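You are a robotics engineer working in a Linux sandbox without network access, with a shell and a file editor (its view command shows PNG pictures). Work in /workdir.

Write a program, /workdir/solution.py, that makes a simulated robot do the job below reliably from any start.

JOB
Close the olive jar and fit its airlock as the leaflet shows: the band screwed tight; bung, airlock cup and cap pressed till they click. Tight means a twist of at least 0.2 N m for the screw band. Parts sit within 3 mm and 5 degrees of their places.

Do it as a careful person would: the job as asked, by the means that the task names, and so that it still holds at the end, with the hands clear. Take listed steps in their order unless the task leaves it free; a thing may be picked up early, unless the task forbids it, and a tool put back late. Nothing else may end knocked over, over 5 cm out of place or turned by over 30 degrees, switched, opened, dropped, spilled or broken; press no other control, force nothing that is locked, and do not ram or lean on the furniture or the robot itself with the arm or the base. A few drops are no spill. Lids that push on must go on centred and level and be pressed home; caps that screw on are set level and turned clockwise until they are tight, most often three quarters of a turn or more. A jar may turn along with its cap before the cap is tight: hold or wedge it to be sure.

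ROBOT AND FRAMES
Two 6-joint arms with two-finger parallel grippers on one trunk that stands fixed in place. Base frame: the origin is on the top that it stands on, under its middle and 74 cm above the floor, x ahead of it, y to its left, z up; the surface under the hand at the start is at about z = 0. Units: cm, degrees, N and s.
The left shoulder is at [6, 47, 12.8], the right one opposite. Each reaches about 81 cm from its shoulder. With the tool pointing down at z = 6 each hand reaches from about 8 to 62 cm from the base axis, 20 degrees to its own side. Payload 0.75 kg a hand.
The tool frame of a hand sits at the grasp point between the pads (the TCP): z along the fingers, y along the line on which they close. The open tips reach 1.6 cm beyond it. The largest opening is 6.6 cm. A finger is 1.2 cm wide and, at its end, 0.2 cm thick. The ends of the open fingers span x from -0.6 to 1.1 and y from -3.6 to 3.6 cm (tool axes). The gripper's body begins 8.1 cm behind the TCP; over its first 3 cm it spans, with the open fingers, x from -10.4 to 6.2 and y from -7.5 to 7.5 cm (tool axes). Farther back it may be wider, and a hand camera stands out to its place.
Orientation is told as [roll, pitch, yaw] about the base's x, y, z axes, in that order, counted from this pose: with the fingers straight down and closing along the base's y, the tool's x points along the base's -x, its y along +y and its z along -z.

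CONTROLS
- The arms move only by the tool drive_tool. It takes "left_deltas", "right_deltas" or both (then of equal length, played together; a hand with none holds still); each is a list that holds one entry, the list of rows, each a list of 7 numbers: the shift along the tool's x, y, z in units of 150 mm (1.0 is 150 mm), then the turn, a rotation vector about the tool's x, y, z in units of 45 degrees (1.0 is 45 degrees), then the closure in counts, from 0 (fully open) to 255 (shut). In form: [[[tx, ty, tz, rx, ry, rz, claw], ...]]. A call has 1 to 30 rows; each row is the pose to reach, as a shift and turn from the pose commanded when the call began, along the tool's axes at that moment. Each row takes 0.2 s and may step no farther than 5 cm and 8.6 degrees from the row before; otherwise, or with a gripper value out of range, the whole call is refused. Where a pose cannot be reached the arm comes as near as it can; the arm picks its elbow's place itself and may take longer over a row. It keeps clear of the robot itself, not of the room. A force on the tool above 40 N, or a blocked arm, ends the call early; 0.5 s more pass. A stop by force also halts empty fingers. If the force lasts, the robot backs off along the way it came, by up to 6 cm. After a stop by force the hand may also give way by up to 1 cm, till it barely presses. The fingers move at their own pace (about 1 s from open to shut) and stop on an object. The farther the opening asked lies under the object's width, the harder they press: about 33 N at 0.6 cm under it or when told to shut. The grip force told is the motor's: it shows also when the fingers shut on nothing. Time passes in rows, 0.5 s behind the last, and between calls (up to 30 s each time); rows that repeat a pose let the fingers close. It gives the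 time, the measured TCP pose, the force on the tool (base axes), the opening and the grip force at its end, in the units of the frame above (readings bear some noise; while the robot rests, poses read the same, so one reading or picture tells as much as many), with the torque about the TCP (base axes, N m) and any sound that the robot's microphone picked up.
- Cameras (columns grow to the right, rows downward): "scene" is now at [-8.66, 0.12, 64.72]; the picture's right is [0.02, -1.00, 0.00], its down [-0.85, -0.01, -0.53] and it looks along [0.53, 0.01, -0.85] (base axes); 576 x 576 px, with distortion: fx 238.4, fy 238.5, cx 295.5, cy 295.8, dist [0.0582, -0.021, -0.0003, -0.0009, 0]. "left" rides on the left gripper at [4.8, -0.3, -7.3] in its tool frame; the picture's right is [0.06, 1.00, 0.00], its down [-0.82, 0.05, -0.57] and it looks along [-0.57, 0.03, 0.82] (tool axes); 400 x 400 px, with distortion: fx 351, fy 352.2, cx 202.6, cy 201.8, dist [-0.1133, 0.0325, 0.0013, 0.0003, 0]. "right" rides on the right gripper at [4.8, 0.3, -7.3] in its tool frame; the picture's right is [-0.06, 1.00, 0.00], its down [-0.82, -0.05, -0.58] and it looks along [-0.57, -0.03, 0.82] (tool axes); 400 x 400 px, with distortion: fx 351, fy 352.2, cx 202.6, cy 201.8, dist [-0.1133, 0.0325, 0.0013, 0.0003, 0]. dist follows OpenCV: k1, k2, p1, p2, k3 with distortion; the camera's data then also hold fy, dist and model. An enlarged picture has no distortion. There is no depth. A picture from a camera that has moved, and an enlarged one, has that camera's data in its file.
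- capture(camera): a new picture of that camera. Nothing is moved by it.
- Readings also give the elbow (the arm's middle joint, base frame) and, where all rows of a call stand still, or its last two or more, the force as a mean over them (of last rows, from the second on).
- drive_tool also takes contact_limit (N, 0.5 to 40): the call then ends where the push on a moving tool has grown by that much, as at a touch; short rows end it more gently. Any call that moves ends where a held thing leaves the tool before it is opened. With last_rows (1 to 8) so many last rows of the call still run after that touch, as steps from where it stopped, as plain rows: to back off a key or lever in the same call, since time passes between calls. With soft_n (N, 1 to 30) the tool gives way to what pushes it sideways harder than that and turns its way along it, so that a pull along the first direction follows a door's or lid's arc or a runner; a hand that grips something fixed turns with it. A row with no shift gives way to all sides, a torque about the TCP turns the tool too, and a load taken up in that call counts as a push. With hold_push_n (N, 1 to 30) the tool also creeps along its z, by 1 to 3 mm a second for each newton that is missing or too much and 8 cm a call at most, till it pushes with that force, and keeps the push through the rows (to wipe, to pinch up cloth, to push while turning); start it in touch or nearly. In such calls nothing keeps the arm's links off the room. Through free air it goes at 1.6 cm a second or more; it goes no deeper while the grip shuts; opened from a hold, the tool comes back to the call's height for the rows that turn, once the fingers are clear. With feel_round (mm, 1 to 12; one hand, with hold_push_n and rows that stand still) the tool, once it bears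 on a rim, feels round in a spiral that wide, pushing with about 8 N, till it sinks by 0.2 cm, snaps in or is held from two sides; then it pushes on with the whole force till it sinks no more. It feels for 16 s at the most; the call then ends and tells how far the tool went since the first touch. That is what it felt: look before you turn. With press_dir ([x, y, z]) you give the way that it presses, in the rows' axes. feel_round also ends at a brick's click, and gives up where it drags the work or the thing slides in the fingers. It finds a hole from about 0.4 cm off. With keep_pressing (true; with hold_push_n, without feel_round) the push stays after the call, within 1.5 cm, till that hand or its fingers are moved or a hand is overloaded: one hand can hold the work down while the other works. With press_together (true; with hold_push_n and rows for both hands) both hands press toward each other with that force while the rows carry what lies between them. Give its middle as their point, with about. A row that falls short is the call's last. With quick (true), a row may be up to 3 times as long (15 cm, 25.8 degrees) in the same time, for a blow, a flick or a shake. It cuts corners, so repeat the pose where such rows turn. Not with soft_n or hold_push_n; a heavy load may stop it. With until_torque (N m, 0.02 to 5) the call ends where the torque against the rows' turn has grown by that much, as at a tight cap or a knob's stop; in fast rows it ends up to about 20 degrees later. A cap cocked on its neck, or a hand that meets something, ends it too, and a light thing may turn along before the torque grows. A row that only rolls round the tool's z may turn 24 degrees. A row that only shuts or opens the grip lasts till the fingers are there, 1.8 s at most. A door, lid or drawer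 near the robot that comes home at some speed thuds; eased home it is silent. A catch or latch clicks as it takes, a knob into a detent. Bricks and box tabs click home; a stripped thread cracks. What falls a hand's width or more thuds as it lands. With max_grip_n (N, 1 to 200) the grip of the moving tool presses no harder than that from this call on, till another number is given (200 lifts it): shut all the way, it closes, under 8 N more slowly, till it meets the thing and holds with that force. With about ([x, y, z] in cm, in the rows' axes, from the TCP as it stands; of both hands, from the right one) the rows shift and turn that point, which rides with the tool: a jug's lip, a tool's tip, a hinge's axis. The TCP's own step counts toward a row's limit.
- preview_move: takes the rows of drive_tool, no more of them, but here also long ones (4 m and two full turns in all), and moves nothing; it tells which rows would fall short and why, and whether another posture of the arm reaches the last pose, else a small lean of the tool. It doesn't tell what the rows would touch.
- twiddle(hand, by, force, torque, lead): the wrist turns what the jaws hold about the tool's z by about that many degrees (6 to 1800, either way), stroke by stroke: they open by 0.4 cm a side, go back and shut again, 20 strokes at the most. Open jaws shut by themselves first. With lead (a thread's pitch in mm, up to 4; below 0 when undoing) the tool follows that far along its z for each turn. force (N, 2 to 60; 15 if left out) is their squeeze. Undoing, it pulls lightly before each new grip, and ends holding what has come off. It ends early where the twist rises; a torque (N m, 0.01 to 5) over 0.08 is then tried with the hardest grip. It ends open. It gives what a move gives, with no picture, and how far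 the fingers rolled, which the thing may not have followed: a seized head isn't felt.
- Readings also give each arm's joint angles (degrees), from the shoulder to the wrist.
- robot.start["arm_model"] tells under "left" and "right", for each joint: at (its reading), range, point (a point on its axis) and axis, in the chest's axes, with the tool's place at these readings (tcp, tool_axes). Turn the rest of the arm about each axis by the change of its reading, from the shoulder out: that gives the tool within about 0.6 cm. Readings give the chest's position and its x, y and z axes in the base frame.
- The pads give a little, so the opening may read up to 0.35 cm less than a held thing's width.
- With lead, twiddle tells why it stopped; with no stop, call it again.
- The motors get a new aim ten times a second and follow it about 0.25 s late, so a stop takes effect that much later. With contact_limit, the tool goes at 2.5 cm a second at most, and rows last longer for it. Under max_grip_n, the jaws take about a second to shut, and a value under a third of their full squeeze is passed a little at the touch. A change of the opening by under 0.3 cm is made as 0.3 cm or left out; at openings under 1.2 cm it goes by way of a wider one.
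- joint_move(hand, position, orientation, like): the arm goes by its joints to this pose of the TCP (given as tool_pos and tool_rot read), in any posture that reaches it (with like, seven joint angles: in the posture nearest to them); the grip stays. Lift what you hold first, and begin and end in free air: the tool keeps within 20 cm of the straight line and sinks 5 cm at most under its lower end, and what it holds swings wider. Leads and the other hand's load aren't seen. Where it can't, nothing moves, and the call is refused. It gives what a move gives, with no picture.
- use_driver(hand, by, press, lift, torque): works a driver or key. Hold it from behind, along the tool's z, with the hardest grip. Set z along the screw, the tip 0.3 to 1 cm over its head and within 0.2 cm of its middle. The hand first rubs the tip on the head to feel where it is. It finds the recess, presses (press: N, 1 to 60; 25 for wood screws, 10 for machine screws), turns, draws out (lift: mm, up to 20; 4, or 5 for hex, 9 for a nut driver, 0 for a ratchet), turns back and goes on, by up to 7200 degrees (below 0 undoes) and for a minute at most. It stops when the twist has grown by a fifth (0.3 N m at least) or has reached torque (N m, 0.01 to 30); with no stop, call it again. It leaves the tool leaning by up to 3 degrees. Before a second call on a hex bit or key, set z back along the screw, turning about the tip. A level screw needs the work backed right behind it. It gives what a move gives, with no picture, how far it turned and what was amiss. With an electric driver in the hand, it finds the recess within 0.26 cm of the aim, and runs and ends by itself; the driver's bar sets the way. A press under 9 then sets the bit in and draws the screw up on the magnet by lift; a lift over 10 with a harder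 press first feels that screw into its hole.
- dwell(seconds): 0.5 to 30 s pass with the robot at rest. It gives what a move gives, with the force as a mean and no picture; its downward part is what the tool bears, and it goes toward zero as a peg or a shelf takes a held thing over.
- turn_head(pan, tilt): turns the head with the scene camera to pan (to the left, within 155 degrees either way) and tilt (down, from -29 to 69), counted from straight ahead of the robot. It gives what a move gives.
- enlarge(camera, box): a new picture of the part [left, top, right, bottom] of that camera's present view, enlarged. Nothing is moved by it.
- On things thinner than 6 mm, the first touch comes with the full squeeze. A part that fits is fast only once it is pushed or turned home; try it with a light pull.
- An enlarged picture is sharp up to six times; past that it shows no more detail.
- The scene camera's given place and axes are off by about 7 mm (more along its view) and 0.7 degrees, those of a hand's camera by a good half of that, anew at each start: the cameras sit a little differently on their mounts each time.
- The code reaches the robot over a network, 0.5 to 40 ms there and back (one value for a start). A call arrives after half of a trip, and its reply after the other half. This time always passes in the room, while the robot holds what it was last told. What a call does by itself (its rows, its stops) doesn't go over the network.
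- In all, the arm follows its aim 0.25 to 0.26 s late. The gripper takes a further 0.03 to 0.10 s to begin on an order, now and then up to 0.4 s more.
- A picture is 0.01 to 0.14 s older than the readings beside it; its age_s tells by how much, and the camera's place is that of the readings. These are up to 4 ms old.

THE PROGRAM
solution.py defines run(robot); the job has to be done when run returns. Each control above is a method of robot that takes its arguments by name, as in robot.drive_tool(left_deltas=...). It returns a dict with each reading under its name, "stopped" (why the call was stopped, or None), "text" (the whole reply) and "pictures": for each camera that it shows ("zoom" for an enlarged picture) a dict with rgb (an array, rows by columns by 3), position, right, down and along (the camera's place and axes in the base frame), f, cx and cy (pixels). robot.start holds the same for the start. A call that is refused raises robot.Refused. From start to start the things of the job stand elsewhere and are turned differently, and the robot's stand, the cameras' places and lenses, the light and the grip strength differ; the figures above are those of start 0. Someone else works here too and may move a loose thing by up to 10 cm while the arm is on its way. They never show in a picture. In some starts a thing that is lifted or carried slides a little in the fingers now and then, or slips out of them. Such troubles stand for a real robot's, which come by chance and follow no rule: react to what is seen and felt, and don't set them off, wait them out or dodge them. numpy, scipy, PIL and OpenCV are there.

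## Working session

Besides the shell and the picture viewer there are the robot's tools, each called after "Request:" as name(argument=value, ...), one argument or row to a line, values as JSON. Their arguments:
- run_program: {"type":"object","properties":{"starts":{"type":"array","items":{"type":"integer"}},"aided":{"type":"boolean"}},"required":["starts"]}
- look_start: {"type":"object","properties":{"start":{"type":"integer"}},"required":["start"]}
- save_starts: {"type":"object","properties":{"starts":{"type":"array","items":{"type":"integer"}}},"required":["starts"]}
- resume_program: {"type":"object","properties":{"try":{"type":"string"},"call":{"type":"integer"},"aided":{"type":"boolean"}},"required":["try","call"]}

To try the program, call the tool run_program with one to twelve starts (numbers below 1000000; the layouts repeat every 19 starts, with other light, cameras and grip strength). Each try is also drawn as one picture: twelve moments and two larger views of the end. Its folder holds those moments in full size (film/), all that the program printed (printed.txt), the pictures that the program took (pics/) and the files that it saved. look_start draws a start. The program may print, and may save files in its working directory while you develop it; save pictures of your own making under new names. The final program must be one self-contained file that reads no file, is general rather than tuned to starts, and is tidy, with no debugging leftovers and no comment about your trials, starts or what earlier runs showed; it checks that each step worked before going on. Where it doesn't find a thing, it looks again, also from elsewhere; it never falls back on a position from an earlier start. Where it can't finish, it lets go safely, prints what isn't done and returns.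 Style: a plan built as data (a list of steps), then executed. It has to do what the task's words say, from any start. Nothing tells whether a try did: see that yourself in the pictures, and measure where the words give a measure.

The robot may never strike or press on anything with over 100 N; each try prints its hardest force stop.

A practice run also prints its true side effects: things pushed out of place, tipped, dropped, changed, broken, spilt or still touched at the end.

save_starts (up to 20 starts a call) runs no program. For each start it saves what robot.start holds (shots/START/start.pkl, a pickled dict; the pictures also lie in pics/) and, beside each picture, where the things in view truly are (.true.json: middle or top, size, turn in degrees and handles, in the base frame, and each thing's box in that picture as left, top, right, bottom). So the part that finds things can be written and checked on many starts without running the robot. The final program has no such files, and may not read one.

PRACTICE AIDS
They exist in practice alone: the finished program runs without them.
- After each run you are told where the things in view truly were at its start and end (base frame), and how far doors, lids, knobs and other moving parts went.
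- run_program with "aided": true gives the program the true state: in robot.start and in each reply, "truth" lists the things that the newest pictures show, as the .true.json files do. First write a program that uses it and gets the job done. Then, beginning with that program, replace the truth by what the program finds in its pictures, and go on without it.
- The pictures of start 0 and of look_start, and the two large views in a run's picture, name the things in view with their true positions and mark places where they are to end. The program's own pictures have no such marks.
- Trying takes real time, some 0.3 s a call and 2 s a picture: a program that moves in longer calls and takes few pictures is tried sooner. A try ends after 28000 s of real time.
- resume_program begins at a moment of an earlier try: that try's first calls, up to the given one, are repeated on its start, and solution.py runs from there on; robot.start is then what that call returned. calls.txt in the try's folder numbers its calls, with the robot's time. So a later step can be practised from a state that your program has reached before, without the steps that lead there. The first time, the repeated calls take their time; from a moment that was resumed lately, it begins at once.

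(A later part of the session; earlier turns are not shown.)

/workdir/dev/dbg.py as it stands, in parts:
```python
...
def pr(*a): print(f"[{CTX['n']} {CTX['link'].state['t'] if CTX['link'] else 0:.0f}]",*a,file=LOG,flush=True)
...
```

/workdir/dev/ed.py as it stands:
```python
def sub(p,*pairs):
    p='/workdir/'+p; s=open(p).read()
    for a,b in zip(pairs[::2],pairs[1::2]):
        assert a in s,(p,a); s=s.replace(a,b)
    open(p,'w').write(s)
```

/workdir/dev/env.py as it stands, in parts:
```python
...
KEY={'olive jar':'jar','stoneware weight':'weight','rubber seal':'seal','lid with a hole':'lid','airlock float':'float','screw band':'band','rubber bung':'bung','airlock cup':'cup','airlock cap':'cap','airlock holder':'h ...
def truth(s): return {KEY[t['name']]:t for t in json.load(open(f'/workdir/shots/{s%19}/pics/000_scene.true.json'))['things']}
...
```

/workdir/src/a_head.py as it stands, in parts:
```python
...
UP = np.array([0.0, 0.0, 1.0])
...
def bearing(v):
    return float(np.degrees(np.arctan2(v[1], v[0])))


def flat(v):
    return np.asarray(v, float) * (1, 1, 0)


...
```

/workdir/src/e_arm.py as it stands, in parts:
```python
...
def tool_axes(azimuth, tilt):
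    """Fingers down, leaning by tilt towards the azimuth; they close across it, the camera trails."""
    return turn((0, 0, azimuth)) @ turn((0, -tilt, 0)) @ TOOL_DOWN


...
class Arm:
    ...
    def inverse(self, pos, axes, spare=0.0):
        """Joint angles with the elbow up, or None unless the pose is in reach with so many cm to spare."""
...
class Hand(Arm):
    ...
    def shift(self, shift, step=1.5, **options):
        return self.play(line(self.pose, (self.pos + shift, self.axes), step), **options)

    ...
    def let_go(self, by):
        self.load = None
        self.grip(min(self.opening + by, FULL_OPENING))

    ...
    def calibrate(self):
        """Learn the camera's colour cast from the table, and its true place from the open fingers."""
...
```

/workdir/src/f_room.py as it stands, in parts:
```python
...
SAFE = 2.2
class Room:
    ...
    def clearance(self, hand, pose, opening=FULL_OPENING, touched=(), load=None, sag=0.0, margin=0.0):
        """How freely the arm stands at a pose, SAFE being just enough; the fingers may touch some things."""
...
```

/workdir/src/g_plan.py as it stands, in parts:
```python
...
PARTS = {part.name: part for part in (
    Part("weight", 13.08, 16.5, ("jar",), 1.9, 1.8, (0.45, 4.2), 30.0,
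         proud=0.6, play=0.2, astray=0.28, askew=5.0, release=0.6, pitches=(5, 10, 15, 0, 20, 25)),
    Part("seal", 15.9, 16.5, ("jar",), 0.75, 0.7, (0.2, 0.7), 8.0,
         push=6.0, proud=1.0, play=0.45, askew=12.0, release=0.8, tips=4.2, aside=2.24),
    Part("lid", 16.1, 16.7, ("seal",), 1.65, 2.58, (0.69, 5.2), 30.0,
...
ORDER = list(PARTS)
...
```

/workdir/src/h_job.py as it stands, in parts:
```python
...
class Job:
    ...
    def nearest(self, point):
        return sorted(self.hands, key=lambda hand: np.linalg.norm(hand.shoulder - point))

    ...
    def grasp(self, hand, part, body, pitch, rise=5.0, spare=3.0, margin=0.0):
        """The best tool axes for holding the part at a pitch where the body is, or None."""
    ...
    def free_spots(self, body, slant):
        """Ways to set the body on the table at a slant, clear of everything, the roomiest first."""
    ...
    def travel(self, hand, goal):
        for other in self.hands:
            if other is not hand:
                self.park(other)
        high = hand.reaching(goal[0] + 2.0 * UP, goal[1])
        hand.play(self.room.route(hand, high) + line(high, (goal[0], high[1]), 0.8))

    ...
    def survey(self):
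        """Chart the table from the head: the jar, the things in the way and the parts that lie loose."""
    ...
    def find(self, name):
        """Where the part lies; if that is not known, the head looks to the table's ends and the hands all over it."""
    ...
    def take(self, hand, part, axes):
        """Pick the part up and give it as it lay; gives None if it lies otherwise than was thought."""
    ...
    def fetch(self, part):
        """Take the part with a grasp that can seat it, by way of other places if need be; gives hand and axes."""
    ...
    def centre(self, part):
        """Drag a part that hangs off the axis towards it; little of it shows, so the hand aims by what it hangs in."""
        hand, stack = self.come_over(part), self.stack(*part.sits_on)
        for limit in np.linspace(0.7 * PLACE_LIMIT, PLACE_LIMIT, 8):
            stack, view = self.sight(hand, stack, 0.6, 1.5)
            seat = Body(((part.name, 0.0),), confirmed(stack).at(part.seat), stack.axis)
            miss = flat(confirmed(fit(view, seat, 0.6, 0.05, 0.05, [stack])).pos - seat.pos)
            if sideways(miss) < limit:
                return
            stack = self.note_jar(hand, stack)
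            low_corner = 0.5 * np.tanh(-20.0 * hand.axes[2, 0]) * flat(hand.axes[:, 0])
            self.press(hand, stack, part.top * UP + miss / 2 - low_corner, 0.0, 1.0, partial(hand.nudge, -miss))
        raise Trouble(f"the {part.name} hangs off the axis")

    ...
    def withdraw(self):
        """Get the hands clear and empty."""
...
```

```bash
cd /workdir/runs; d=$(ls | tail -1); grep -E "RESULT|NUDGE|bear|TRUE|TROUBLE|Error" $d/log.txt | cut -c1-200
```

```text
[4 664]    TRUE weight [-0.2  0.1 14.4] tilt 0; lid [-0.2  0.  17.2] tilt 0; float [-0.4  0.2 22.1] tilt 0; band [ 0.   0.  16.2] tilt 0 yaw -109.0; bung [-0.2  0.  18.4] tilt 0; cup [-0.2  0.  21.4] 
[22 698] bear 1.44 1.0 went [ 0.03 -0.09 -1.02] F [3.4, -5.0, 14.8]
[30 705] NUDGE [ 0.23 -0.15  0.  ] went [ 0.21 -0.26  0.04] calls 8
[34 709]    TRUE lid [-0.1  0.  17.2] tilt 0; float [-0.2 -0.1 22.1] tilt 0; bung [-0.1  0.  18.4] tilt 0; cup [-0.1  0.  21.4] tilt 0
[34 709] RESULT wanted [ 0.23 -0.15  0.  ] got [ 0.2  -0.27  0.  ] now [-0.03 -0.12  0.  ]
[40 720] bear 1.63 1.0 went [ 0.05 -0.1  -1.14] F [2.8, -4.7, 16.5]
[48 726] NUDGE [0.03 0.12 0.  ] went [-0.05  0.08 -0.03] calls 8
[52 731]    TRUE float [-0.2  0.  22.1] tilt 0
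[52 731] RESULT wanted [0.03 0.12 0.  ] got [-0.01  0.12  0.  ] now [-0.04  0.    0.  ]
[56 738] bear 1.97 1.0 went [ 0.01 -0.15 -1.51] F [2.8, -5.8, 17.0]
[64 745] NUDGE [ 0.32 -0.    0.  ] went [ 0.31 -0.05 -0.01] calls 8
[68 749]    TRUE float [ 0.2 -0.1 22.1] tilt 3
[68 749] RESULT wanted [ 0.32 -0.    0.  ] got [ 0.36 -0.19 -0.  ] now [ 0.32 -0.19 -0.  ]
[72 756] bear 1.76 1.0 went [ 0.02 -0.22 -1.31] F [4.2, -5.8, 15.2]
[78 761] NUDGE [-0.32  0.19  0.  ] went [-0.25  0.27  0.01] calls 6
[82 766]    TRUE weight [-0.2  0.1 14.4] tilt 0; float [-0.3 -0.1 22.1] tilt 0
[82 766] RESULT wanted [-0.32  0.19  0.  ] got [-0.49  0.09  0.  ] now [-0.18 -0.1   0.  ]
[86 772] bear 1.82 1.0 went [ 0.   -0.17 -1.35] F [4.8, -7.1, 16.3]
[94 780] NUDGE [0.18 0.38 0.  ] went [0.07 0.37 0.  ] calls 8
[98 784]    TRUE float [-0.1  0.3 22.1] tilt 5
[98 784] RESULT wanted [0.18 0.38 0.  ] got [ 0.36  0.29 -0.  ] now [ 0.19  0.19 -0.  ]
[102 791] bear 1.79 1.0 went [-0.01 -0.06 -1.3 ] F [1.6, -4.1, 13.7]
[110 799] NUDGE [-0.19 -0.19  0.  ] went [-0.14 -0.16  0.02] calls 8
[114 803]    TRUE float [-0.2  0.1 22.1] tilt 0; band [ 0.   0.  16.2] tilt 0 yaw -109.0
[114 803] RESULT wanted [-0.19 -0.19  0.  ] got [-0.28 -0.16  0.  ] now [-0.1   0.03  0.  ]
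[120 814] bear 1.74 1.0 went [ 0.02 -0.18 -1.2 ] F [4.2, -4.6, 16.5]
[128 822] NUDGE [-0.1  -0.23  0.  ] went [-0.06 -0.2   0.  ] calls 8
[132 826]    TRUE float [-0.2 -0.3 22.1] tilt 2
[132 826] RESULT wanted [-0.1  -0.23  0.  ] got [ 0.01 -0.31  0.  ] now [-0.08 -0.27  0.  ]
[137 834] bear 1.53 1.0 went [ 0.12 -0.16 -1.02] F [3.1, -5.0, 12.1]
[145 841] NUDGE [0.08 0.27 0.  ] went [-0.01  0.25 -0.01] calls 8
[149 846]    TRUE float [ 0.   0.  22.1] tilt 0
[149 846] RESULT wanted [0.08 0.27 0.  ] got [0.19 0.27 0.  ] now [ 0.1  -0.01  0.  ]
[153 853] bear 1.77 1.0 went [ 0.03 -0.17 -1.27] F [3.5, -4.0, 16.1]
[159 858] NUDGE [ 0.1  -0.19  0.  ] went [ 0.11 -0.22  0.01] calls 6
[163 862]    TRUE lid [-0.1  0.  17.2] tilt 0; float [ 0.  -0.2 22.1] tilt 5
[163 862] RESULT wanted [ 0.1  -0.19  0.  ] got [ 0.11 -0.23  0.  ] now [ 0.22 -0.24  0.  ]
[170 875] bear 1.64 1.0 went [ 0.04 -0.13 -1.08] F [2.8, -4.3, 14.7]
[175 880] NUDGE [-0.22  0.24  0.  ] went [-0.18  0.23 -0.03] calls 5
[179 884]    TRUE float [-0.1  0.  22.1] tilt 0; bung [-0.1  0.  18.4] tilt 0
[179 884] RESULT wanted [-0.22  0.24  0.  ] got [-0.18  0.22 -0.  ] now [ 0.04 -0.02 -0.  ]
[180 884] RESULT wanted [-0.04  0.02  0.  ] got [-0.    0.01  0.  ] now [ 0.04 -0.01  0.  ]
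```

```bash
cd /workdir/dev; cat > /tmp/p1.py <<'E'
from ed import sub
sub('src/h_job.py',"0.5 * np.tanh(-20.0 * hand.axes[2, 0]) * flat(hand.axes[:, 0])","0.5 * np.tanh(-20.0 * hand.axes[2, 0]) * hand.axes[:, 0]")
E
PYTHONPATH=. python3 /tmp/p1.py
cat ../src/f_room.py ../src/d_chart.py
cat > x_flip.py <<'E'
def tell(job,name,tag):
    T={KEY[t['name']]:t for t in job.link.robot.capture(camera='scene').get('truth',[])}; CTX['n']+=1
    t=T.get(name); pr('STATE',tag,name,t and (t['centre'],t['tilt'])); return t
def tumble(job,part,turned=145):
    body=job.find(part.name)
    ways=[(h,p,job.grasp(h,part,body,p)) for p in (-40,-35,-30,-20,-10,0,10) for h in job.nearest(body.pos)]
    hand,pitch,axes=next(w for w in ways if w[2] is not None)
    if not job.take(hand,part,axes): return tumble(job,part,turned)
    for spot in job.free_spots(body,0):
        pose=spot.pos+13*UP,tool_axes(bearing(spot.pos-hand.shoulder),min(pitch+turned,112))
        if hand.inverse(*pose,3.) is not None and job.room.clearance(hand,pose,load=hand.load)>SAFE+1:
            try: job.travel(hand,pose); break
            except Trouble: pass
    hand.let_go(6.); hand.shift(8*UP)
@experiment
def run(robot):
    job=Job(robot); job.survey()
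    for h in job.hands: h.calibrate()
    T={KEY[t['name']]:t for t in robot.start['truth']}
    k=int(round(abs(T['jar']['centre'][0]*10)+abs(T['jar']['centre'][1]*10)))
    names=[n for n in ORDER if n!='cup']
    for j in range(3):
        part=PARTS[names[(k+2*j)%7]]
        try: tumble(job,part)
        except Trouble: job.withdraw()
        for n in range(5):
            try:
                job.withdraw(); job.survey(); tell(job,part.name,'lies')
                hand,_=job.fetch(part); tell(job,part.name,'FETCHED'); break
            except Trouble as e: print(part.name,e)
        else: pr('FAILED',part.name); print('FAILED',part.name)
        job.withdraw(); job.survey()
_sd=Job.set_down
def sd(self,hand,part,spot,axes):
    pr('SETDOWN slant',round(spot.slant),'at',spot.middle); _sd(self,hand,part,spot,axes); tell(self,part.name,'set')
Job.set_down=sd
E
./mk.sh x_flip.py; python3 - <<'E'
from env import *
names=[n for n in ORDER if n!='cup']
for s in range(19):
    c=truth(s)['jar']['centre']; k=int(round(abs(c[0]*10)+abs(c[1]*10))); print(s,[names[(k+2*j)%7] for j in range(3)])
E
```

```text
# ---------------------------------------------------------------- the room

def block(*spans):
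    """Points that fill a box."""
    lines = [np.linspace(low, high, int((high - low) / 3.0) + 2) for low, high in spans]
    return np.stack(np.meshgrid(*lines), -1).reshape(-1, 3)


GRIPPER_BODY = np.vstack([block((-3.5, 3.5), (-7.5, 7.5), (-13.5, -8.1)), block((-10.4, -4), (-2.5, 2.5), (-13, -8.1)),
                          block((3, 6.4), (-1.6, 1.6), (-11, -6.5)), block((-3, 3), (-3.5, 3.5), (-23, -15))])
SAFE = 2.2


class Room:
    """What stands on the table; obstacles are upright columns, as rows of x, y, radius and top."""

    def __init__(self, hands):
        self.things, self.fixtures, self.stack_top = {}, np.zeros((0, 4)), 16.5
        self.robot = np.array([(0, 0, 6, 3), (0, 0, 2.8, 70)]
                              + [(*hand.shoulder[:2], *size) for hand in hands for size in ((10, 2), (8, 20))])

    def on_table(self, point, radius):
        """Whether a thing of that radius can stand there."""
        apart = np.linalg.norm(self.robot[:, :2] - point[:2], axis=1) - self.robot[:, 2]
        return bool(apart.min() > radius and -8.0 < point[0] < 62.0 and abs(point[1]) < 58.0)

    def columns(self, without, caution):
        rows = []
        for name, body in self.things.items():
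            if name in without:
                continue
            if name == "jar":
                rows += [(*body.pos[:2], *size) for size in ((5.75, 12.5), (4.6, 14.2), (3.0, self.stack_top))]
            else:
                low, high = body.span
                top = np.ptp(body.hull()[:, 2]) if body.loose else body.hull()[:, 2].max()
                rows += [(*body.at(z)[:2], body.radius, top) for z in (low + 0.5, (low + high) / 2, high - 0.5)]
        return np.vstack([self.robot + (0, 0, caution, 0), self.fixtures, np.reshape(rows, (-1, 4))])

    def gaps(self, points, without=(), caution=0.0):
        """The distance from each point to the nearest obstacle."""
        columns = self.columns(without, caution)
        aside = np.linalg.norm(points[:, None, :2] - columns[:, :2], axis=2) - columns[:, 2]
        above = points[:, 2:] - columns[:, 3]
        return np.where((aside > 0) & (above > 0), np.hypot(aside, above), np.maximum(aside, above)).min(1)

    def clearance(self, hand, pose, opening=FULL_OPENING, touched=(), load=None, sag=0.0, margin=0.0):
        """How freely the arm stands at a pose, SAFE being just enough; the fingers may touch some things."""
        q = hand.inverse(*pose)
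        if q is None:
            return -np.inf
        elbow, wrist = hand.chain(q)[:2]
        pose = (pose[0] - sag * UP, pose[1])
        body = pose[0] + GRIPPER_BODY @ pose[1].T
        fingers = Fingers(*pose, opening)
        ends = [fingers.corner(side, x, 1, back) for side in (1, -1) for x in (1, -1) for back in (0, 1.5, 3, 5, 7)]
        if load is not None:
            ends += list(pose[0] + load.hull() @ pose[1].T)
        things = min(self.gaps(body, (), hand.caution).min(), self.gaps(np.array(ends), touched).min() + 1.5,
                     self.gaps(np.linspace(elbow, wrist, 8)).min() - 3.5)
        return min(things - margin, 2 * body[:, 2].min() - 0.6)

    def route(self, hand, goal):
        """A free way for the hand: up, over by its joints, if need be drawn in to its shoulder, and down."""
        def freedom(poses, sag=0.0):
            return min(self.clearance(hand, pose, hand.opening, load=hand.load, sag=sag) for pose in poses)

        best, most = None, -np.inf
        for drawn, level in product((0.0, 7.0), (10.0, 16.0, 22.0, 27.0, 32.0, 37.0)):
            ends = [hand.reaching(pos + max(level - pos[2], 0.0) * UP, axes) for pos, axes in (hand.pose, goal)]
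            via = [(pos + drawn * unit(flat(hand.shoulder - pos)), axes) for pos, axes in ends]
            stops = [hand.inverse(*pose) for pose in (ends[0], *via, ends[1])]
            if any(q is None for q in stops):
                continue
            joints = [q for a, b in zip(stops, stops[1:]) for q in np.linspace(a, b, int(np.abs(b - a).max() / 1.5) + 2)]
            over = [ends[0], *thinned([hand.forward(q) for q in joints]), ends[1]]
            up, down = line(hand.pose, ends[0], 3.0), line(ends[1], goal, 3.0)
            rising = freedom(up)
            free = min(freedom(over, 3.5), freedom(down), SAFE if rising > freedom([hand.pose]) - 0.3 else rising)
            if free > most + 0.1 * drawn:
                best, most = up + over + down, free
            if most > SAFE - 0.5:
                break
        if most < 0.0:
            raise Trouble(f"there is no free way for the {hand.side} arm")
        return best


def thinned(poses):
    """As few of the poses as the robot's longest step allows."""
    kept = [poses[0]]
    for pose, following in zip(poses[1:], poses[2:]):
        if np.linalg.norm(following[0] - kept[-1][0]) > 4.2 or np.linalg.norm(turn_vector(following[1] @ kept[-1][1].T)) > 8:
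            kept.append(pose)
    return kept[1:] + poses[-1:]



# ---------------------------------------------------------------- finding things on the table

CELL = 0.25
TABLE = np.stack(np.meshgrid(np.arange(-14, 68, CELL), np.arange(-66, 66, CELL), 0.0, indexing="ij"), -1)[:, :, 0]
LEAFLET_WIDTH, LEAFLET_DEPTH, LEAFLET_HEIGHT = 42.0, 19.5, 27.0


def reshaped(mask, operation, radius):
    kernel = cv2.getStructuringElement(cv2.MORPH_ELLIPSE, (2 * int(radius / CELL) + 1,) * 2)
    return cv2.morphologyEx(mask.astype(np.uint8), operation, kernel) > 0


def patches(mask, least, most=np.inf):
    """The connected patches of a mask whose area lies in that range, the largest first."""
    labels = cv2.connectedComponents(mask.astype(np.uint8))[1]
    areas = np.bincount(labels.ravel()) * CELL ** 2
    return [labels == k for k in np.argsort(-areas) if k and least < areas[k] < most]


class Chart:
    """The table top as one view shows it; bulk is what is neither wood nor small enough to be a part."""

    def __init__(self, view):
        self.view = view
        pixels = view.project(TABLE).astype(np.float32)
        self.seen = view.inside(pixels, 2) & ((TABLE - view.eye) @ view.axes[:, 2] > 5.0)
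        self.logs = cv2.remap(view.logs(1.0), pixels, None, cv2.INTER_LINEAR)
        self.red, self.blue = np.moveaxis(self.logs[..., ::2] - self.logs[..., 1:2] - view.white[:2], -1, 0)
        self.light = self.logs[..., 0] - view.white[2]
        wood = self.seen & (np.abs(self.red) < 0.16) & (np.abs(self.blue) < 0.18) & (self.light > -0.5)
        self.wood = np.any(patches(reshaped(wood, cv2.MORPH_OPEN, 0.5), 60.0) + [np.zeros_like(wood)], axis=0)
        self.bulk = reshaped(~self.wood, cv2.MORPH_OPEN, 4.0)

    def lifted(self, point, height):
        """Where the view's ray to a point has that height."""
        eye = self.view.eye
        return eye + (point - eye) * (height - eye[2]) / (point[2] - eye[2])

    def resting(self, name, slant, azimuth, point):
        """The part resting on the table with its middle in the direction of a point."""
        body = Body(((name, 0.0),), SHAPES[name].foot_height(slant) * UP, slanted(slant, azimuth))
        return body.moved(self.lifted(point, body.middle[2]) - body.middle)

    def identify(self, name, patch):
        """The attitude and place in which the part explains a patch best; its support tells how well."""
        point, near = TABLE[patch].mean(0), reshaped(patch, cv2.MORPH_DILATE, 3.0) & self.seen
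        view = self.view.around(spread(self.lifted(point, 1.5)[None], 7.5))

        def overlap(body):
            covered = body.cast(view.eye, unit(TABLE[near] - view.eye))[1] >= 0
            return (covered & patch[near]).sum() / (covered | patch[near]).sum()

        found = []
        for slant in SHAPES[name].rests:
            lying = bool(slant % 180)
            guesses = [self.resting(name, slant, azimuth, point) for azimuth in range(0, 360, 30 if lying else 360)]
            for guess in sorted(guesses, key=overlap)[-4:]:
                if overlap(guess) > 0.3:
                    body = fit(view, guess, 1.2, 1.0, 10.0 if lying else 1.0)
                    merit = (body.support + overlap(body)) / 2 - 0.06 * guess.upset
                    found.append(replace(self.resting(name, slant, bearing(body.axis), body.middle), support=merit))
            if any(body.support > 0.85 for body in found):
                break
        return max(found, key=lambda body: body.support, default=None)

    def parts(self, names, jar, top):
        """All that may be one of the named parts, leaving out the jar's neck and what is on it up to a height."""
        free = ~self.bulk
        for height in np.linspace(14.5, top, 10):
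            middle = self.lifted(jar.at(height), 0.0)
            free &= np.linalg.norm(TABLE - middle, axis=2) > 2.6 * self.view.eye[2] / (self.view.eye[2] - height)
        found = []
        for name in names:
            like = (self.view.likeness(self.logs, SHAPES[name].tint) > 0.5) & free
            found += [self.identify(name, patch) for patch in patches(reshaped(like, cv2.MORPH_CLOSE, 0.5), 3.0, 60.0)[:3]]
        return [body for body in found if body and body.support > 0.68]

    def jars(self, known):
        """All that may be the jar: the outline of its glass round a patch of dark olives or a known place."""
        olives = self.seen & (self.light < -0.55) & (np.abs(self.blue) < 0.25) & (np.abs(self.red + 0.13) < 0.17)
        olives = reshaped(reshaped(olives, cv2.MORPH_CLOSE, 1.0), cv2.MORPH_OPEN, 3.0)
        places = [flat(self.lifted(TABLE[patch].mean(0), 9.0)) for patch in patches(olives, 50.0, 400.0)
                  if self.seen[reshaped(patch, cv2.MORPH_DILATE, 2.0)].all() and np.median(self.red[patch]) < -0.05]
        found = []
        for place in places + known:
            guess = Body((("glass", 0.0),), place)
            if self.view.inside(self.view.project(guess.hull())).mean() > 0.9:
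                glass = fit(self.view.around(spread(guess.hull(), 5.0)), guess, 3.5, 1.5, 0.1)
                found.append(Body((("jar", 0.0),), flat(self.lifted(glass.at(16.5), 16.5)), support=glass.support))
        return [jar for jar in found if jar.support > 0.55]

    def holder(self):
        """The wooden block, told by its dark hole, as a column."""
        for patch in patches(self.seen & (self.light < -0.6), 0.3, 3.0):
            ring = reshaped(patch, cv2.MORPH_DILATE, 1.75) & ~reshaped(patch, cv2.MORPH_DILATE, 0.75)
            if self.wood[ring].mean() > 0.85 and np.median(self.red[ring]) > 0.03:
                return [(*self.lifted(TABLE[patch].mean(0), 2.2)[:2], 4.6, 2.2)]
        return []

    def leaflet(self):
        """The tent of white card behind its front edge, as columns."""
        paper = self.bulk & self.seen & (self.blue > 0.12) & (self.light > -0.35)
        for patch in patches(reshaped(reshaped(paper, cv2.MORPH_CLOSE, 2.0), cv2.MORPH_OPEN, 3.0), 100.0)[:1]:
            hull = cv2.approxPolyDP(cv2.convexHull(np.float32(TABLE[patch][:, :2])), 1.0, True)[:, 0]
            corners = np.column_stack([hull, np.zeros(len(hull))])
            sides = np.roll(corners, -1, 0) - corners
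            front = np.argmax((np.cross(UP, sides) * unit(flat(corners - self.view.eye))).sum(1))
            middle, along = corners[front] + sides[front] / 2, unit(sides[front])
            half = max(LEAFLET_WIDTH - np.linalg.norm(sides[front]) / 2 - 3.0, LEAFLET_WIDTH / 2)
            return [(*(middle + a * along + share * LEAFLET_DEPTH * np.cross(UP, along))[:2], 1.5,
                     LEAFLET_HEIGHT * min(1.15 - abs(2 * share - 1), 1.0))
                    for a in np.linspace(-half, half, 20) for share in np.linspace(0.05, 0.95, 7)]
        return []


def sorted_out(candidates):
    """The best candidate for each part, no two of them in one place."""
    things = {}
    for body in sorted(candidates, key=lambda body: -body.support):
        if all(np.linalg.norm(body.middle - other.middle) > 2.5 for other in things.values()):
            things.setdefault(body.name, body)
    return things
0 ['cap', 'seal', 'band']
1 ['bung', 'cap', 'seal']
2 ['band', 'float', 'weight']
3 ['weight', 'lid', 'bung']
4 ['cap', 'seal', 'band']
5 ['bung', 'cap', 'seal']
6 ['seal', 'band', 'float']
7 ['float', 'weight', 'lid']
8 ['cap', 'seal', 'band']
9 ['weight', 'lid', 'bung']
10 ['band', 'float', 'weight']
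11 ['bung', 'cap', 'seal']
12 ['bung', 'cap', 'seal']
13 ['cap', 'seal', 'band']
14 ['band', 'float', 'weight']
15 ['float', 'weight', 'lid']
16 ['float', 'weight', 'lid']
17 ['weight', 'lid', 'bung']
18 ['lid', 'bung', 'cap']
```

Request:
run_program(
  starts=[1,2,3,4,6,9,15,18],
  aided=true,
)

```text
start 1: the program ran to its end; ended at 599 s after 207 calls; force stops 0; side effects: none; picture: runs/037_start1/film.png
truly, at the start (base frame, cm): olive jar middle [28.0, 5.3, 8.3], turned -153.0 degrees; stoneware weight middle [41.1, 17.2, 1.3], turned -14.0 degrees; rubber seal middle [14.6, 14.8, 0.4], turned 10.0 degrees; lid with a hole middle [20.1, 35.6, 1.1], turned -76.0 degrees; airlock float middle [31.3, -20.0, 1.7], turned 24.0 degrees; screw band middle [35.9, 27.4, 0.9], turned -48.0 degrees; rubber bung middle [16.6, -4.5, 1.3], turned 22.0 degrees; airlock cup middle [42.1, -32.5, 1.8], turned -155.0 degrees; airlock cap middle [40.7, 1.5, 0.6], turned 9.0 degrees; airlock holder middle [35.5, -11.0, 1.1], turned -90.0 degrees; leaflet middle [56.6, 26.9, 13.3], turned -90.0 degrees
truly, at the end (base frame, cm): olive jar middle [28.0, 5.3, 8.3], turned -153.0 degrees; stoneware weight middle [41.1, 17.2, 1.3], turned -14.0 degrees; rubber seal middle [15.4, 21.5, 0.4], turned 12.0 degrees; lid with a hole middle [20.1, 35.6, 1.1], turned -76.0 degrees; airlock float middle [31.3, -20.0, 1.7], turned 24.0 degrees; screw band middle [35.9, 27.4, 0.9], turned -48.0 degrees; rubber bung middle [15.7, -13.2, 1.3], turned 119.0 degrees; airlock cup middle [42.1, -32.5, 1.8], turned -155.0 degrees; airlock cap middle [25.7, -34.7, 0.6], turned 135.0 degrees; leaflet middle [56.6, 26.9, 13.3], turned -90.0 degrees

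start 2: the program ran to its end; ended at 501 s after 184 calls; force stops 0; side effects: none; picture: runs/037_start2/film.png
truly, at the start (base frame, cm): olive jar middle [28.8, -4.4, 8.3], turned -92.0 degrees; stoneware weight middle [10.5, 6.9, 1.3], turned 84.0 degrees; rubber seal middle [19.1, 23.4, 0.4], turned -59.0 degrees; lid with a hole middle [43.6, 2.6, 1.1], turned 43.0 degrees; airlock float middle [29.1, -16.4, 1.7], turned -14.0 degrees; screw band middle [32.6, 16.7, 0.9], turned 0.0 degrees; rubber bung middle [46.8, -14.0, 1.3], turned 47.0 degrees; airlock cup middle [21.3, 5.3, 1.8], turned -85.0 degrees; airlock cap middle [17.5, -9.9, 0.6], turned 17.0 degrees; airlock holder middle [35.5, -21.0, 1.1], turned -90.0 degrees; leaflet middle [61.9, 25.5, 13.3], turned -89.0 degrees
truly, at the end (base frame, cm): olive jar middle [28.8, -4.4, 8.3], turned -92.0 degrees; stoneware weight middle [24.4, -35.8, 1.3], turned -80.0 degrees; rubber seal middle [19.1, 23.4, 0.4], turned -59.0 degrees; lid with a hole middle [43.6, 2.6, 1.1], turned 43.0 degrees; airlock float middle [15.1, -25.9, 1.7], turned 44.0 degrees; screw band middle [34.7, 25.8, 0.9], turned 13.0 degrees; rubber bung middle [46.8, -14.0, 1.3], turned 47.0 degrees; airlock cup middle [21.3, 5.3, 1.8], turned -85.0 degrees; airlock cap middle [17.5, -9.9, 0.6], turned 17.0 degrees; airlock holder middle [35.5, -21.0, 1.1], turned -90.0 degrees; leaflet middle [61.9, 25.5, 13.3], turned -89.0 degrees
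band the band is not where it was expected

start 3: the program ran to its end; ended at 189 s after 79 calls; force stops 0; side effects: none; picture: runs/037_start3/film.png
truly, at the start (base frame, cm): olive jar middle [30.0, 2.2, 8.3], turned 95.0 degrees; stoneware weight middle [27.4, 18.5, 1.3], turned -40.0 degrees; rubber seal middle [18.6, 24.5, 0.4], turned 110.0 degrees; lid with a hole middle [10.9, 8.9, 1.1], turned 177.0 degrees; airlock float middle [17.8, 3.7, 1.7], turned -43.0 degrees; screw band middle [22.5, 35.8, 0.9], turned -10.0 degrees; rubber bung middle [23.0, -27.5, 1.3], turned 99.0 degrees; airlock cup middle [7.6, -15.1, 1.8], turned 94.0 degrees; airlock cap middle [23.4, -20.8, 0.6], turned -115.0 degrees; airlock holder middle [20.5, -11.0, 1.1], turned -90.0 degrees; leaflet middle [47.2, 36.7, 13.3], turned -103.0 degrees
truly, at the end (base frame, cm): stoneware weight middle [19.4, 15.2, 1.3], turned -58.0 degrees; rubber seal middle [18.6, 24.5, 0.4], turned 110.0 degrees; lid with a hole middle [11.3, 11.8, 1.1], turned -180.0 degrees; screw band middle [22.5, 35.8, 0.9], turned -10.0 degrees; rubber bung middle [23.0, -27.5, 1.3], turned 99.0 degrees; airlock cup middle [7.6, -15.1, 1.8], turned 94.0 degrees; airlock cap middle [23.4, -20.8, 0.6], turned -115.0 degrees; airlock holder middle [20.5, -11.0, 1.1], turned -90.0 degrees
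lid the left arm does not reach its goal
lid the left arm does not reach its goal
lid the left arm does not reach its goal
lid the left arm does not reach its goal
lid the left arm does not reach its goal
FAILED lid
~~~^^^^^^^^^^^^^^^^^^^^^^^^^^^^^^^^^^^^^^^^^^^^^^^^^^^^^^^^^^^^^^^^^^^^^^^^^^
  File "solution.py", line 1811, in play
    r=_play(self,poses,**o)
  File "solution.py", line 870, in play
    self.fall_short()
    ~~~~~~~~~~~~~~~^^
  File "solution.py", line 705, in fall_short
    raise Trouble(f"the {self.side} arm does not reach its goal")
<run_path>.Trouble: the left arm does not reach its goal

start 4: the program ran to its end; ended at 410 s after 151 calls; force stops 0; side effects: none; picture: runs/037_start4/film.png
truly, at the start (base frame, cm): olive jar middle [24.5, 10.4, 8.3], turned 9.0 degrees; stoneware weight middle [24.0, 27.7, 1.3], turned 175.0 degrees; rubber seal middle [9.1, 25.2, 0.4], turned -80.0 degrees; lid with a hole middle [38.2, 8.8, 1.1], turned 15.0 degrees; airlock float middle [13.2, -20.2, 1.7], turned -71.0 degrees; screw band middle [28.1, 36.6, 0.9], turned 87.0 degrees; rubber bung middle [15.6, -10.1, 1.3], turned 3.0 degrees; airlock cup middle [35.4, -18.6, 1.8], turned -22.0 degrees; airlock cap middle [23.2, -32.5, 0.6], turned 102.0 degrees; airlock holder middle [30.5, -6.0, 1.1], turned -90.0 degrees; leaflet middle [56.2, 28.3, 13.3], turned -91.0 degrees
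truly, at the end (base frame, cm): olive jar middle [24.5, 10.4, 8.3], turned 9.0 degrees; stoneware weight middle [24.0, 27.7, 1.3], turned 175.0 degrees; rubber seal middle [10.0, 25.1, 0.4], turned -6.0 degrees; lid with a hole middle [38.2, 8.8, 1.1], turned 15.0 degrees; airlock float middle [13.2, -20.2, 1.7], turned -71.0 degrees; screw band middle [34.5, 35.2, 0.9], turned 60.0 degrees; rubber bung middle [15.6, -10.1, 1.3], turned 3.0 degrees; airlock cup middle [35.4, -18.6, 1.8], turned -22.0 degrees; airlock cap middle [44.4, 0.0, 0.6], turned -36.0 degrees; leaflet middle [56.2, 28.3, 13.3], turned -91.0 degrees

start 6: the program ran to its end; ended at 294 s after 109 calls; force stops 0; side effects: none; picture: runs/037_start6/film.png
truly, at the start (base frame, cm): olive jar middle [23.5, 3.2, 8.3], turned -113.0 degrees; stoneware weight middle [42.1, 39.9, 1.3], turned -113.0 degrees; rubber seal middle [11.4, 26.7, 0.4], turned -106.0 degrees; lid with a hole middle [32.7, 18.8, 1.1], turned 166.0 degrees; airlock float middle [41.5, -31.8, 1.7], turned -125.0 degrees; screw band middle [32.8, 35.4, 0.9], turned 73.0 degrees; rubber bung middle [11.9, 10.2, 1.3], turned -87.0 degrees; airlock cup middle [43.9, -12.3, 1.8], turned -148.0 degrees; airlock cap middle [38.1, -1.0, 0.6], turned -75.0 degrees; airlock holder middle [35.5, -11.0, 1.1], turned -90.0 degrees; leaflet middle [63.8, 22.2, 13.3], turned -81.0 degrees
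truly, at the end (base frame, cm): olive jar middle [23.5, 3.2, 8.3], turned -113.0 degrees; stoneware weight middle [42.1, 39.9, 1.3], turned -113.0 degrees; rubber seal middle [14.1, 24.9, 0.4], turned -58.0 degrees; lid with a hole middle [32.7, 18.8, 1.1], turned 166.0 degrees; airlock float middle [38.4, -34.4, 1.1], turned -49.0 degrees; screw band middle [24.3, 35.0, 0.9], turned 67.0 degrees; rubber bung middle [11.9, 10.2, 1.3], turned -87.0 degrees; airlock cup middle [43.9, -12.3, 1.8], turned -148.0 degrees; airlock cap middle [38.1, -1.0, 0.6], turned -75.0 degrees; airlock holder middle [35.5, -11.0, 1.1], turned -90.0 degrees
~~^^^^^^^^^^^^^^^^^^^^^^^^^^^^^^^^^^^^^^^^^^^^^^^^^^^^^^^^^^^^^^^^^^^^^^^^^^
  File "solution.py", line 1811, in play
    r=_play(self,poses,**o)
  File "solution.py", line 870, in play
    self.fall_short()
    ~~~~~~~~~~~~~~~^^
  File "solution.py", line 705, in fall_short
    raise Trouble(f"the {self.side} arm does not reach its goal")
<run_path>.Trouble: the right arm does not reach its goal

start 9: the program ran to its end; ended at 991 s after 312 calls; force stops 0; side effects: none; picture: runs/037_start9/film.png
truly, at the start (base frame, cm): olive jar middle [30.5, 10.1, 8.3], turned 67.0 degrees; stoneware weight middle [7.1, 28.3, 1.3], turned -146.0 degrees; rubber seal middle [37.9, 44.1, 0.4], turned 174.0 degrees; lid with a hole middle [36.5, 34.3, 1.1], turned -101.0 degrees; airlock float middle [41.1, 2.3, 1.7], turned 166.0 degrees; screw band middle [21.4, 31.7, 0.9], turned -154.0 degrees; rubber bung middle [37.7, 21.2, 1.3], turned -176.0 degrees; airlock cup middle [19.3, -6.1, 1.8], turned 166.0 degrees; airlock cap middle [30.0, -27.2, 0.6], turned -10.0 degrees; leaflet middle [59.9, 38.5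, 13.3], turned -97.0 degrees; airlock holder middle [30.5, -6.0, 1.1], turned -90.0 degrees
truly, at the end (base frame, cm): olive jar middle [30.5, 10.1, 8.3], turned 67.0 degrees; stoneware weight middle [10.4, 20.9, 1.3], turned -142.0 degrees; rubber seal middle [37.9, 44.1, 0.4], turned 174.0 degrees; lid with a hole middle [39.7, 35.0, 1.1], turned -82.0 degrees; airlock float middle [41.1, 2.3, 1.7], turned 166.0 degrees; screw band middle [21.4, 31.7, 0.9], turned -154.0 degrees; rubber bung middle [33.8, 25.5, 1.3], turned 104.0 degrees; airlock cup middle [19.3, -6.1, 1.8], turned 166.0 degrees; airlock cap middle [30.0, -27.2, 0.6], turned -10.0 degrees; leaflet middle [59.9, 38.5, 13.3], turned -97.0 degrees
bung no grasp can seat the bung
bung no grasp can seat the bung
bung no grasp can seat the bung
bung no grasp can seat the bung

start 15: the program ran to its end; ended at 397 s after 162 calls; force stops 0; side effects: none; picture: runs/037_start15/film.png
truly, at the start (base frame, cm): olive jar middle [30.4, -3.0, 8.3], turned -150.0 degrees; stoneware weight middle [17.9, 6.8, 1.3], turned 53.0 degrees; rubber seal middle [31.3, 9.8, 0.4], turned -83.0 degrees; lid with a hole middle [48.5, -15.6, 1.1], turned 140.0 degrees; airlock float middle [19.7, -14.2, 1.7], turned -104.0 degrees; screw band middle [15.2, 19.0, 0.9], turned 57.0 degrees; rubber bung middle [42.8, 6.6, 1.3], turned 146.0 degrees; airlock cup middle [28.8, -42.5, 1.8], turned -51.0 degrees; airlock cap middle [12.4, -11.8, 0.6], turned 42.0 degrees; airlock holder middle [35.5, -21.0, 1.1], turned -90.0 degrees; leaflet middle [67.1, 17.5, 13.3], turned -83.0 degrees
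truly, at the end (base frame, cm): olive jar middle [30.4, -3.0, 8.3], turned -150.0 degrees; stoneware weight middle [44.3, -35.1, 1.3], turned 46.0 degrees; rubber seal middle [31.3, 9.8, 0.4], turned -83.0 degrees; lid with a hole middle [45.1, -5.5, 1.1], turned -148.0 degrees; airlock float middle [15.2, -25.4, 1.7], turned 39.0 degrees; screw band middle [15.2, 19.0, 0.9], turned 57.0 degrees; rubber bung middle [42.8, 6.6, 1.3], turned 146.0 degrees; airlock cup middle [28.8, -42.5, 1.8], turned -51.0 degrees; airlock cap middle [12.4, -11.8, 0.6], turned 42.0 degrees; airlock holder middle [35.5, -21.0, 1.1], turned -90.0 degrees

start 18: the program ran to its end; ended at 660 s after 230 calls; force stops 0; side effects: none; picture: runs/037_start18/film.png
truly, at the start (base frame, cm): olive jar middle [23.5, 8.9, 8.3], turned -70.0 degrees; stoneware weight middle [35.7, 3.2, 1.3], turned 142.0 degrees; rubber seal middle [24.8, 24.4, 0.4], turned 44.0 degrees; lid with a hole middle [20.5, 43.9, 1.1], turned 96.0 degrees; airlock float middle [50.3, -15.1, 1.7], turned 168.0 degrees; screw band middle [33.1, 35.6, 0.9], turned 3.0 degrees; rubber bung middle [14.9, -22.6, 1.3], turned 126.0 degrees; airlock cup middle [35.6, 19.1, 1.8], turned 167.0 degrees; airlock cap middle [43.4, -16.1, 0.6], turned 16.0 degrees; airlock holder middle [30.5, -6.0, 1.1], turned -90.0 degrees
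truly, at the end (base frame, cm): olive jar middle [23.5, 8.9, 8.3], turned -70.0 degrees; stoneware weight middle [35.7, 3.2, 1.3], turned 142.0 degrees; rubber seal middle [24.8, 24.4, 0.4], turned 44.0 degrees; lid with a hole middle [9.5, 25.0, 1.1], turned -11.0 degrees; airlock float middle [50.3, -15.1, 1.7], turned 168.0 degrees; screw band middle [33.1, 35.6, 0.9], turned 3.0 degrees; rubber bung middle [15.6, -24.4, 1.3], turned -168.0 degrees; airlock cup middle [35.6, 19.1, 1.8], turned 167.0 degrees; airlock cap middle [14.6, -9.9, 0.6], turned 22.0 degrees; leaflet middle [55.3, 41.2, 13.3], turned -81.0 degrees
```

```bash
cd /workdir/runs; for d in 037_*; do echo == $d; grep -E "STATE|SETDOWN|TROUBLE|Error|FAILED|STOP|heard" $d/log.txt | cut -c1-130; done
```

```text
== 037_start1
[29 79] STATE lies bung None
[46 172] SETDOWN slant 95 at [ 15.   -15.     0.85]
[50 194] STOP stopped in row 8 (right hand): the force on the tool changed by as much as was asked; the commanded pose now lies on
[53 196] STATE set bung ([15.1, -14.7, 1.3], 90)
[71 265] SETDOWN slant 5 at [ 15.   -15.     1.64]
[77 280] STATE set bung ([15.7, -14.6, 1.3], 0)
[94 334] STATE FETCHED bung ([15.5, -14.4, 3.7], 1)
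[96 338] SETDOWN slant 0 at [ 15.  -15.    1.3]
[100 346] STOP stopped in row 8 (left hand): the force on the tool changed by as much as was asked; the commanded pose now lies on
[101 348] STOP stopped in row 4 (left hand): the force on the tool changed by as much as was asked; the commanded pose now lies on
[104 350] STATE set bung ([15.7, -13.2, 1.3], 0)
[130 410] STATE lies cap ([40.2, 1.0, 0.6], 0)
[146 461] STATE FETCHED cap ([39.8, 0.6, 2.9], 2)
[148 464] SETDOWN slant 0 at [ 25.  -35.    0.6]
[152 477] STOP stopped in row 8 (right hand): the force on the tool changed by as much as was asked; the commanded pose now lies o
[155 479] STATE set cap ([25.7, -34.7, 0.6], 0)
[183 544] STATE lies seal ([14.2, 16.5, 0.4], 0)
[194 584] STATE FETCHED seal ([14.2, 17.1, 4.3], 1)
[196 586] SETDOWN slant 0 at [15.  20.   0.4]
[199 592] STOP stopped in row 5 (left hand): the force on the tool changed by as much as was asked; the commanded pose now lies on
[202 595] STATE set seal ([15.4, 21.5, 0.4], 0)
== 037_start15
[31 73] STATE lies float ([16.8, -15.3, 1.1], 90)
[42 122] SETDOWN slant 20 at [ 15.   -25.     1.87]
[46 134] STOP stopped in row 7 (right hand): the force on the tool changed by as much as was asked; the commanded pose now lies on
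[49 137] STATE set float ([13.6, -25.3, 1.7], 0)
[63 177] STATE FETCHED float ([13.3, -25.6, 5.9], 1)
[65 179] SETDOWN slant 0 at [ 15.  -25.    1.7]
[68 186] STOP stopped in row 8 (right hand): the force on the tool changed by as much as was asked; the commanded pose now lies on
[71 188] STATE set float ([15.2, -25.4, 1.7], 0)
[99 252] STATE lies weight ([17.9, 8.0, 1.3], 0)
[110 294] STATE FETCHED weight ([17.8, 7.7, 4.1], 2)
[112 296] SETDOWN slant 0 at [ 45.   -35.     1.32]
[116 309] STOP stopped in row 8 (right hand): the force on the tool changed by as much as was asked; the commanded pose now lies o
[119 312] STATE set weight ([44.3, -35.1, 1.3], 0)
[128 343] TROUBLE the lid is not where it was expected
[140 352] STATE lies lid ([48.1, -21.7, 1.1], 0)
[149 378] STATE FETCHED lid ([47.5, -21.8, 3.8], 3)
[151 380] SETDOWN slant 0 at [45.  -5.   1.1]
[154 389] STOP stopped in row 8 (right hand): the force on the tool changed by as much as was asked; the commanded pose now lies o
[157 392] STATE set lid ([45.1, -5.5, 1.1], 0)
== 037_start18
[29 63] STATE lies lid ([20.2, 44.4, 1.1], 0)
[37 123] SETDOWN slant 0 at [10.   25.    0.99]
[40 133] STOP stopped in row 7 (left hand): the force on the tool changed by as much as was asked; the commanded pose now lies on 
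[43 136] STATE set lid ([9.7, 25.3, 1.1], 0)
[54 154] STATE FETCHED lid ([9.6, 25.7, 5.4], 1)
[56 156] SETDOWN slant 0 at [10.  25.   1.1]
[59 162] STOP stopped in row 7 (left hand): the force on the tool changed by as much as was asked; the commanded pose now lies on 
[62 165] STATE set lid ([9.5, 25.0, 1.1], 0)
[88 225] STATE lies bung ([15.4, -28.0, 1.3], 180)
[103 304] SETDOWN slant 95 at [ 15.   -25.     0.57]
[106 321] STOP stopped in row 8 (right hand): the force on the tool changed by as much as was asked; the commanded pose now lies o
[109 324] STATE set bung ([15.3, -26.5, 1.3], 90)
[128 388] SETDOWN slant 0 at [ 15.   -25.    -0.02]
[132 403] STOP stopped in row 5 (right hand): the force on the tool changed by as much as was asked; the commanded pose now lies o
[135 405] STATE set bung ([15.3, -24.5, 1.3], 0)
[153 461] STATE FETCHED bung ([15.1, -25.0, 5.6], 2)
[155 469] SETDOWN slant 0 at [ 15.  -25.    1.3]
[158 475] STOP stopped in row 8 (right hand): the force on the tool changed by as much as was asked; the commanded pose now lies o
[161 478] STATE set bung ([15.6, -24.4, 1.3], 0)
[188 548] STATE lies cap ([41.8, -16.6, 0.6], 0)
[198 605] SETDOWN slant 0 at [ 15.   -10.     0.42]
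[201 613] STOP stopped in row 8 (right hand): the force on the tool changed by as much as was asked; the commanded pose now lies o
[204 616] STATE set cap ([15.0, -11.4, 0.6], 0)
[216 640] STATE FETCHED cap ([14.9, -10.9, 3.0], 2)
[218 642] SETDOWN slant 0 at [ 15.  -10.    0.6]
[222 651] STOP stopped in row 8 (left hand): the force on the tool changed by as much as was asked; the commanded pose now lies on
[225 654] STATE set cap ([14.6, -9.9, 0.6], 0)
== 037_start2
[27 63] STATE lies band ([31.7, 17.2, 0.9], 0)
[31 105] TROUBLE the band is not where it was expected
[40 112] STATE lies band ([28.5, 23.3, 0.9], 0)
[53 163] STATE FETCHED band ([27.9, 23.6, 4.4], 3)
[55 166] SETDOWN slant 0 at [35.  25.   0.9]
[58 173] STOP stopped in row 8 (left hand): the force on the tool changed by as much as was asked; the commanded pose now lies on 
[61 175] STATE set band ([34.7, 25.8, 0.9], 0)
[89 238] STATE lies float ([25.7, -19.4, 1.1], 90)
[100 293] SETDOWN slant 0 at [ 15.   -25.     1.06]
[104 307] STOP stopped in row 8 (right hand): the force on the tool changed by as much as was asked; the commanded pose now lies o
[107 310] STATE set float ([15.5, -24.9, 1.7], 0)
[123 356] STATE FETCHED float ([15.2, -25.4, 5.7], 1)
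[125 358] SETDOWN slant 0 at [ 15.  -25.    1.7]
[131 367] STATE set float ([15.1, -25.9, 1.7], 0)
[159 435] STATE lies weight ([11.1, 9.0, 1.3], 0)
[170 479] STATE FETCHED weight ([11.0, 8.8, 4.8], 2)
[172 481] SETDOWN slant 0 at [ 25.   -35.     1.32]
[176 495] STOP stopped in row 7 (right hand): the force on the tool changed by as much as was asked; the commanded pose now lies o
[179 498] STATE set weight ([24.4, -35.8, 1.3], 0)
== 037_start3
[13 53] TROUBLE the weight is not where it was expected
[25 66] STATE lies weight ([23.8, 27.6, 1.3], 0)
[36 107] STATE FETCHED weight ([23.5, 28.1, 5.3], 2)
[38 110] SETDOWN slant 0 at [20.   15.    1.32]
[41 118] STOP stopped in row 8 (left hand): the force on the tool changed by as much as was asked; the commanded pose now lies on 
[44 121] STATE set weight ([19.4, 15.2, 1.3], 0)
[64 177] TROUBLE the left arm does not reach its goal
[67 179] TROUBLE the left arm does not reach its goal
[70 182] TROUBLE the left arm does not reach its goal
[73 184] TROUBLE the left arm does not reach its goal
[76 187] TROUBLE the left arm does not reach its goal
[76 187] FAILED lid
[79 189] TROUBLE the left arm does not reach its goal
== 037_start4
[27 66] STATE lies cap ([20.3, -33.6, 0.6], 0)
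[37 127] SETDOWN slant 0 at [45.    0.    0.81]
[43 141] STATE set cap ([44.9, 1.0, 0.6], 0)
[55 166] STATE FETCHED cap ([44.6, 1.4, 3.1], 2)
[57 169] SETDOWN slant 0 at [45.   0.   0.6]
[60 176] STOP stopped in row 8 (left hand): the force on the tool changed by as much as was asked; the commanded pose now lies on 
[63 178] STATE set cap ([44.4, 0.0, 0.6], 0)
[89 241] STATE lies seal ([9.1, 25.6, 0.4], 0)
[100 293] STATE FETCHED seal ([8.6, 26.0, 4.6], 1)
[102 295] SETDOWN slant 0 at [10.  25.   0.4]
[105 303] STOP stopped in row 8 (left hand): the force on the tool changed by as much as was asked; the commanded pose now lies on
[108 306] STATE set seal ([10.0, 25.1, 0.4], 0)
[117 344] TROUBLE the band is not where it was expected
[129 353] STATE lies band ([31.5, 41.8, 0.9], 0)
[138 395] STATE FETCHED band ([31.0, 41.9, 4.9], 1)
[140 397] SETDOWN slant 0 at [35.  35.   0.9]
[143 404] STOP stopped in row 7 (left hand): the force on the tool changed by as much as was asked; the commanded pose now lies on
[146 407] STATE set band ([34.5, 35.2, 0.9], 0)
== 037_start6
[27 66] STATE lies seal ([11.4, 27.2, 0.4], 0)
[38 114] STATE FETCHED seal ([11.2, 27.3, 4.6], 1)
[40 116] SETDOWN slant 0 at [15.  25.   0.4]
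[43 123] STOP stopped in row 8 (left hand): the force on the tool changed by as much as was asked; the commanded pose now lies on 
[46 126] STATE set seal ([14.1, 24.9, 0.4], 0)
[72 183] STATE lies band ([31.8, 35.3, 0.9], 0)
[81 229] STATE FETCHED band ([31.2, 35.5, 4.8], 1)
[83 232] SETDOWN slant 0 at [25.  35.   0.9]
[86 238] STOP stopped in row 8 (left hand): the force on the tool changed by as much as was asked; the commanded pose now lies on 
[89 241] STATE set band ([24.3, 35.0, 0.9], 0)
[106 292] TROUBLE the right arm does not reach its goal
[109 294] TROUBLE the right arm does not reach its goal
== 037_start9
[29 60] STATE lies weight ([7.2, 30.7, 1.3], 0)
[37 114] SETDOWN slant 0 at [10.   20.    1.31]
[40 121] STOP stopped in row 7 (left hand): the force on the tool changed by as much as was asked; the commanded pose now lies on 
[43 124] STATE set weight ([11.0, 21.0, 1.3], 0)
[52 138] STATE FETCHED weight ([11.0, 21.6, 5.3], 2)
[54 140] SETDOWN slant 0 at [10.   20.    1.32]
[57 146] STOP stopped in row 6 (left hand): the force on the tool changed by as much as was asked; the commanded pose now lies on 
[60 149] STATE set weight ([10.4, 20.9, 1.3], 0)
[86 210] STATE lies lid ([35.9, 34.9, 1.1], 0)
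[97 253] STATE FETCHED lid ([35.4, 35.1, 4.9], 2)
[99 256] SETDOWN slant 0 at [40.  35.   1.1]
[102 262] STOP stopped in row 7 (left hand): the force on the tool changed by as much as was asked; the commanded pose now lies on
[105 265] STATE set lid ([39.7, 35.0, 1.1], 0)
[131 328] STATE lies bung ([31.9, 23.5, 1.3], 180)
[160 457] TROUBLE no grasp can seat the bung
[169 469] STATE lies bung ([31.9, 23.5, 1.3], 180)
[198 605] TROUBLE no grasp can seat the bung
[207 617] STATE lies bung ([31.9, 23.5, 1.3], 180)
[236 752] TROUBLE no grasp can seat the bung
[245 764] STATE lies bung ([31.9, 23.5, 1.3], 180)
[275 901] TROUBLE no grasp can seat the bung
[284 913] STATE lies bung ([31.9, 23.5, 1.3], 180)
[299 968] STATE FETCHED bung ([31.5, 23.8, 5.0], 178)
[301 976] SETDOWN slant 0 at [35.  25.   1.3]
[307 988] STATE set bung ([33.8, 25.5, 1.3], 180)
```

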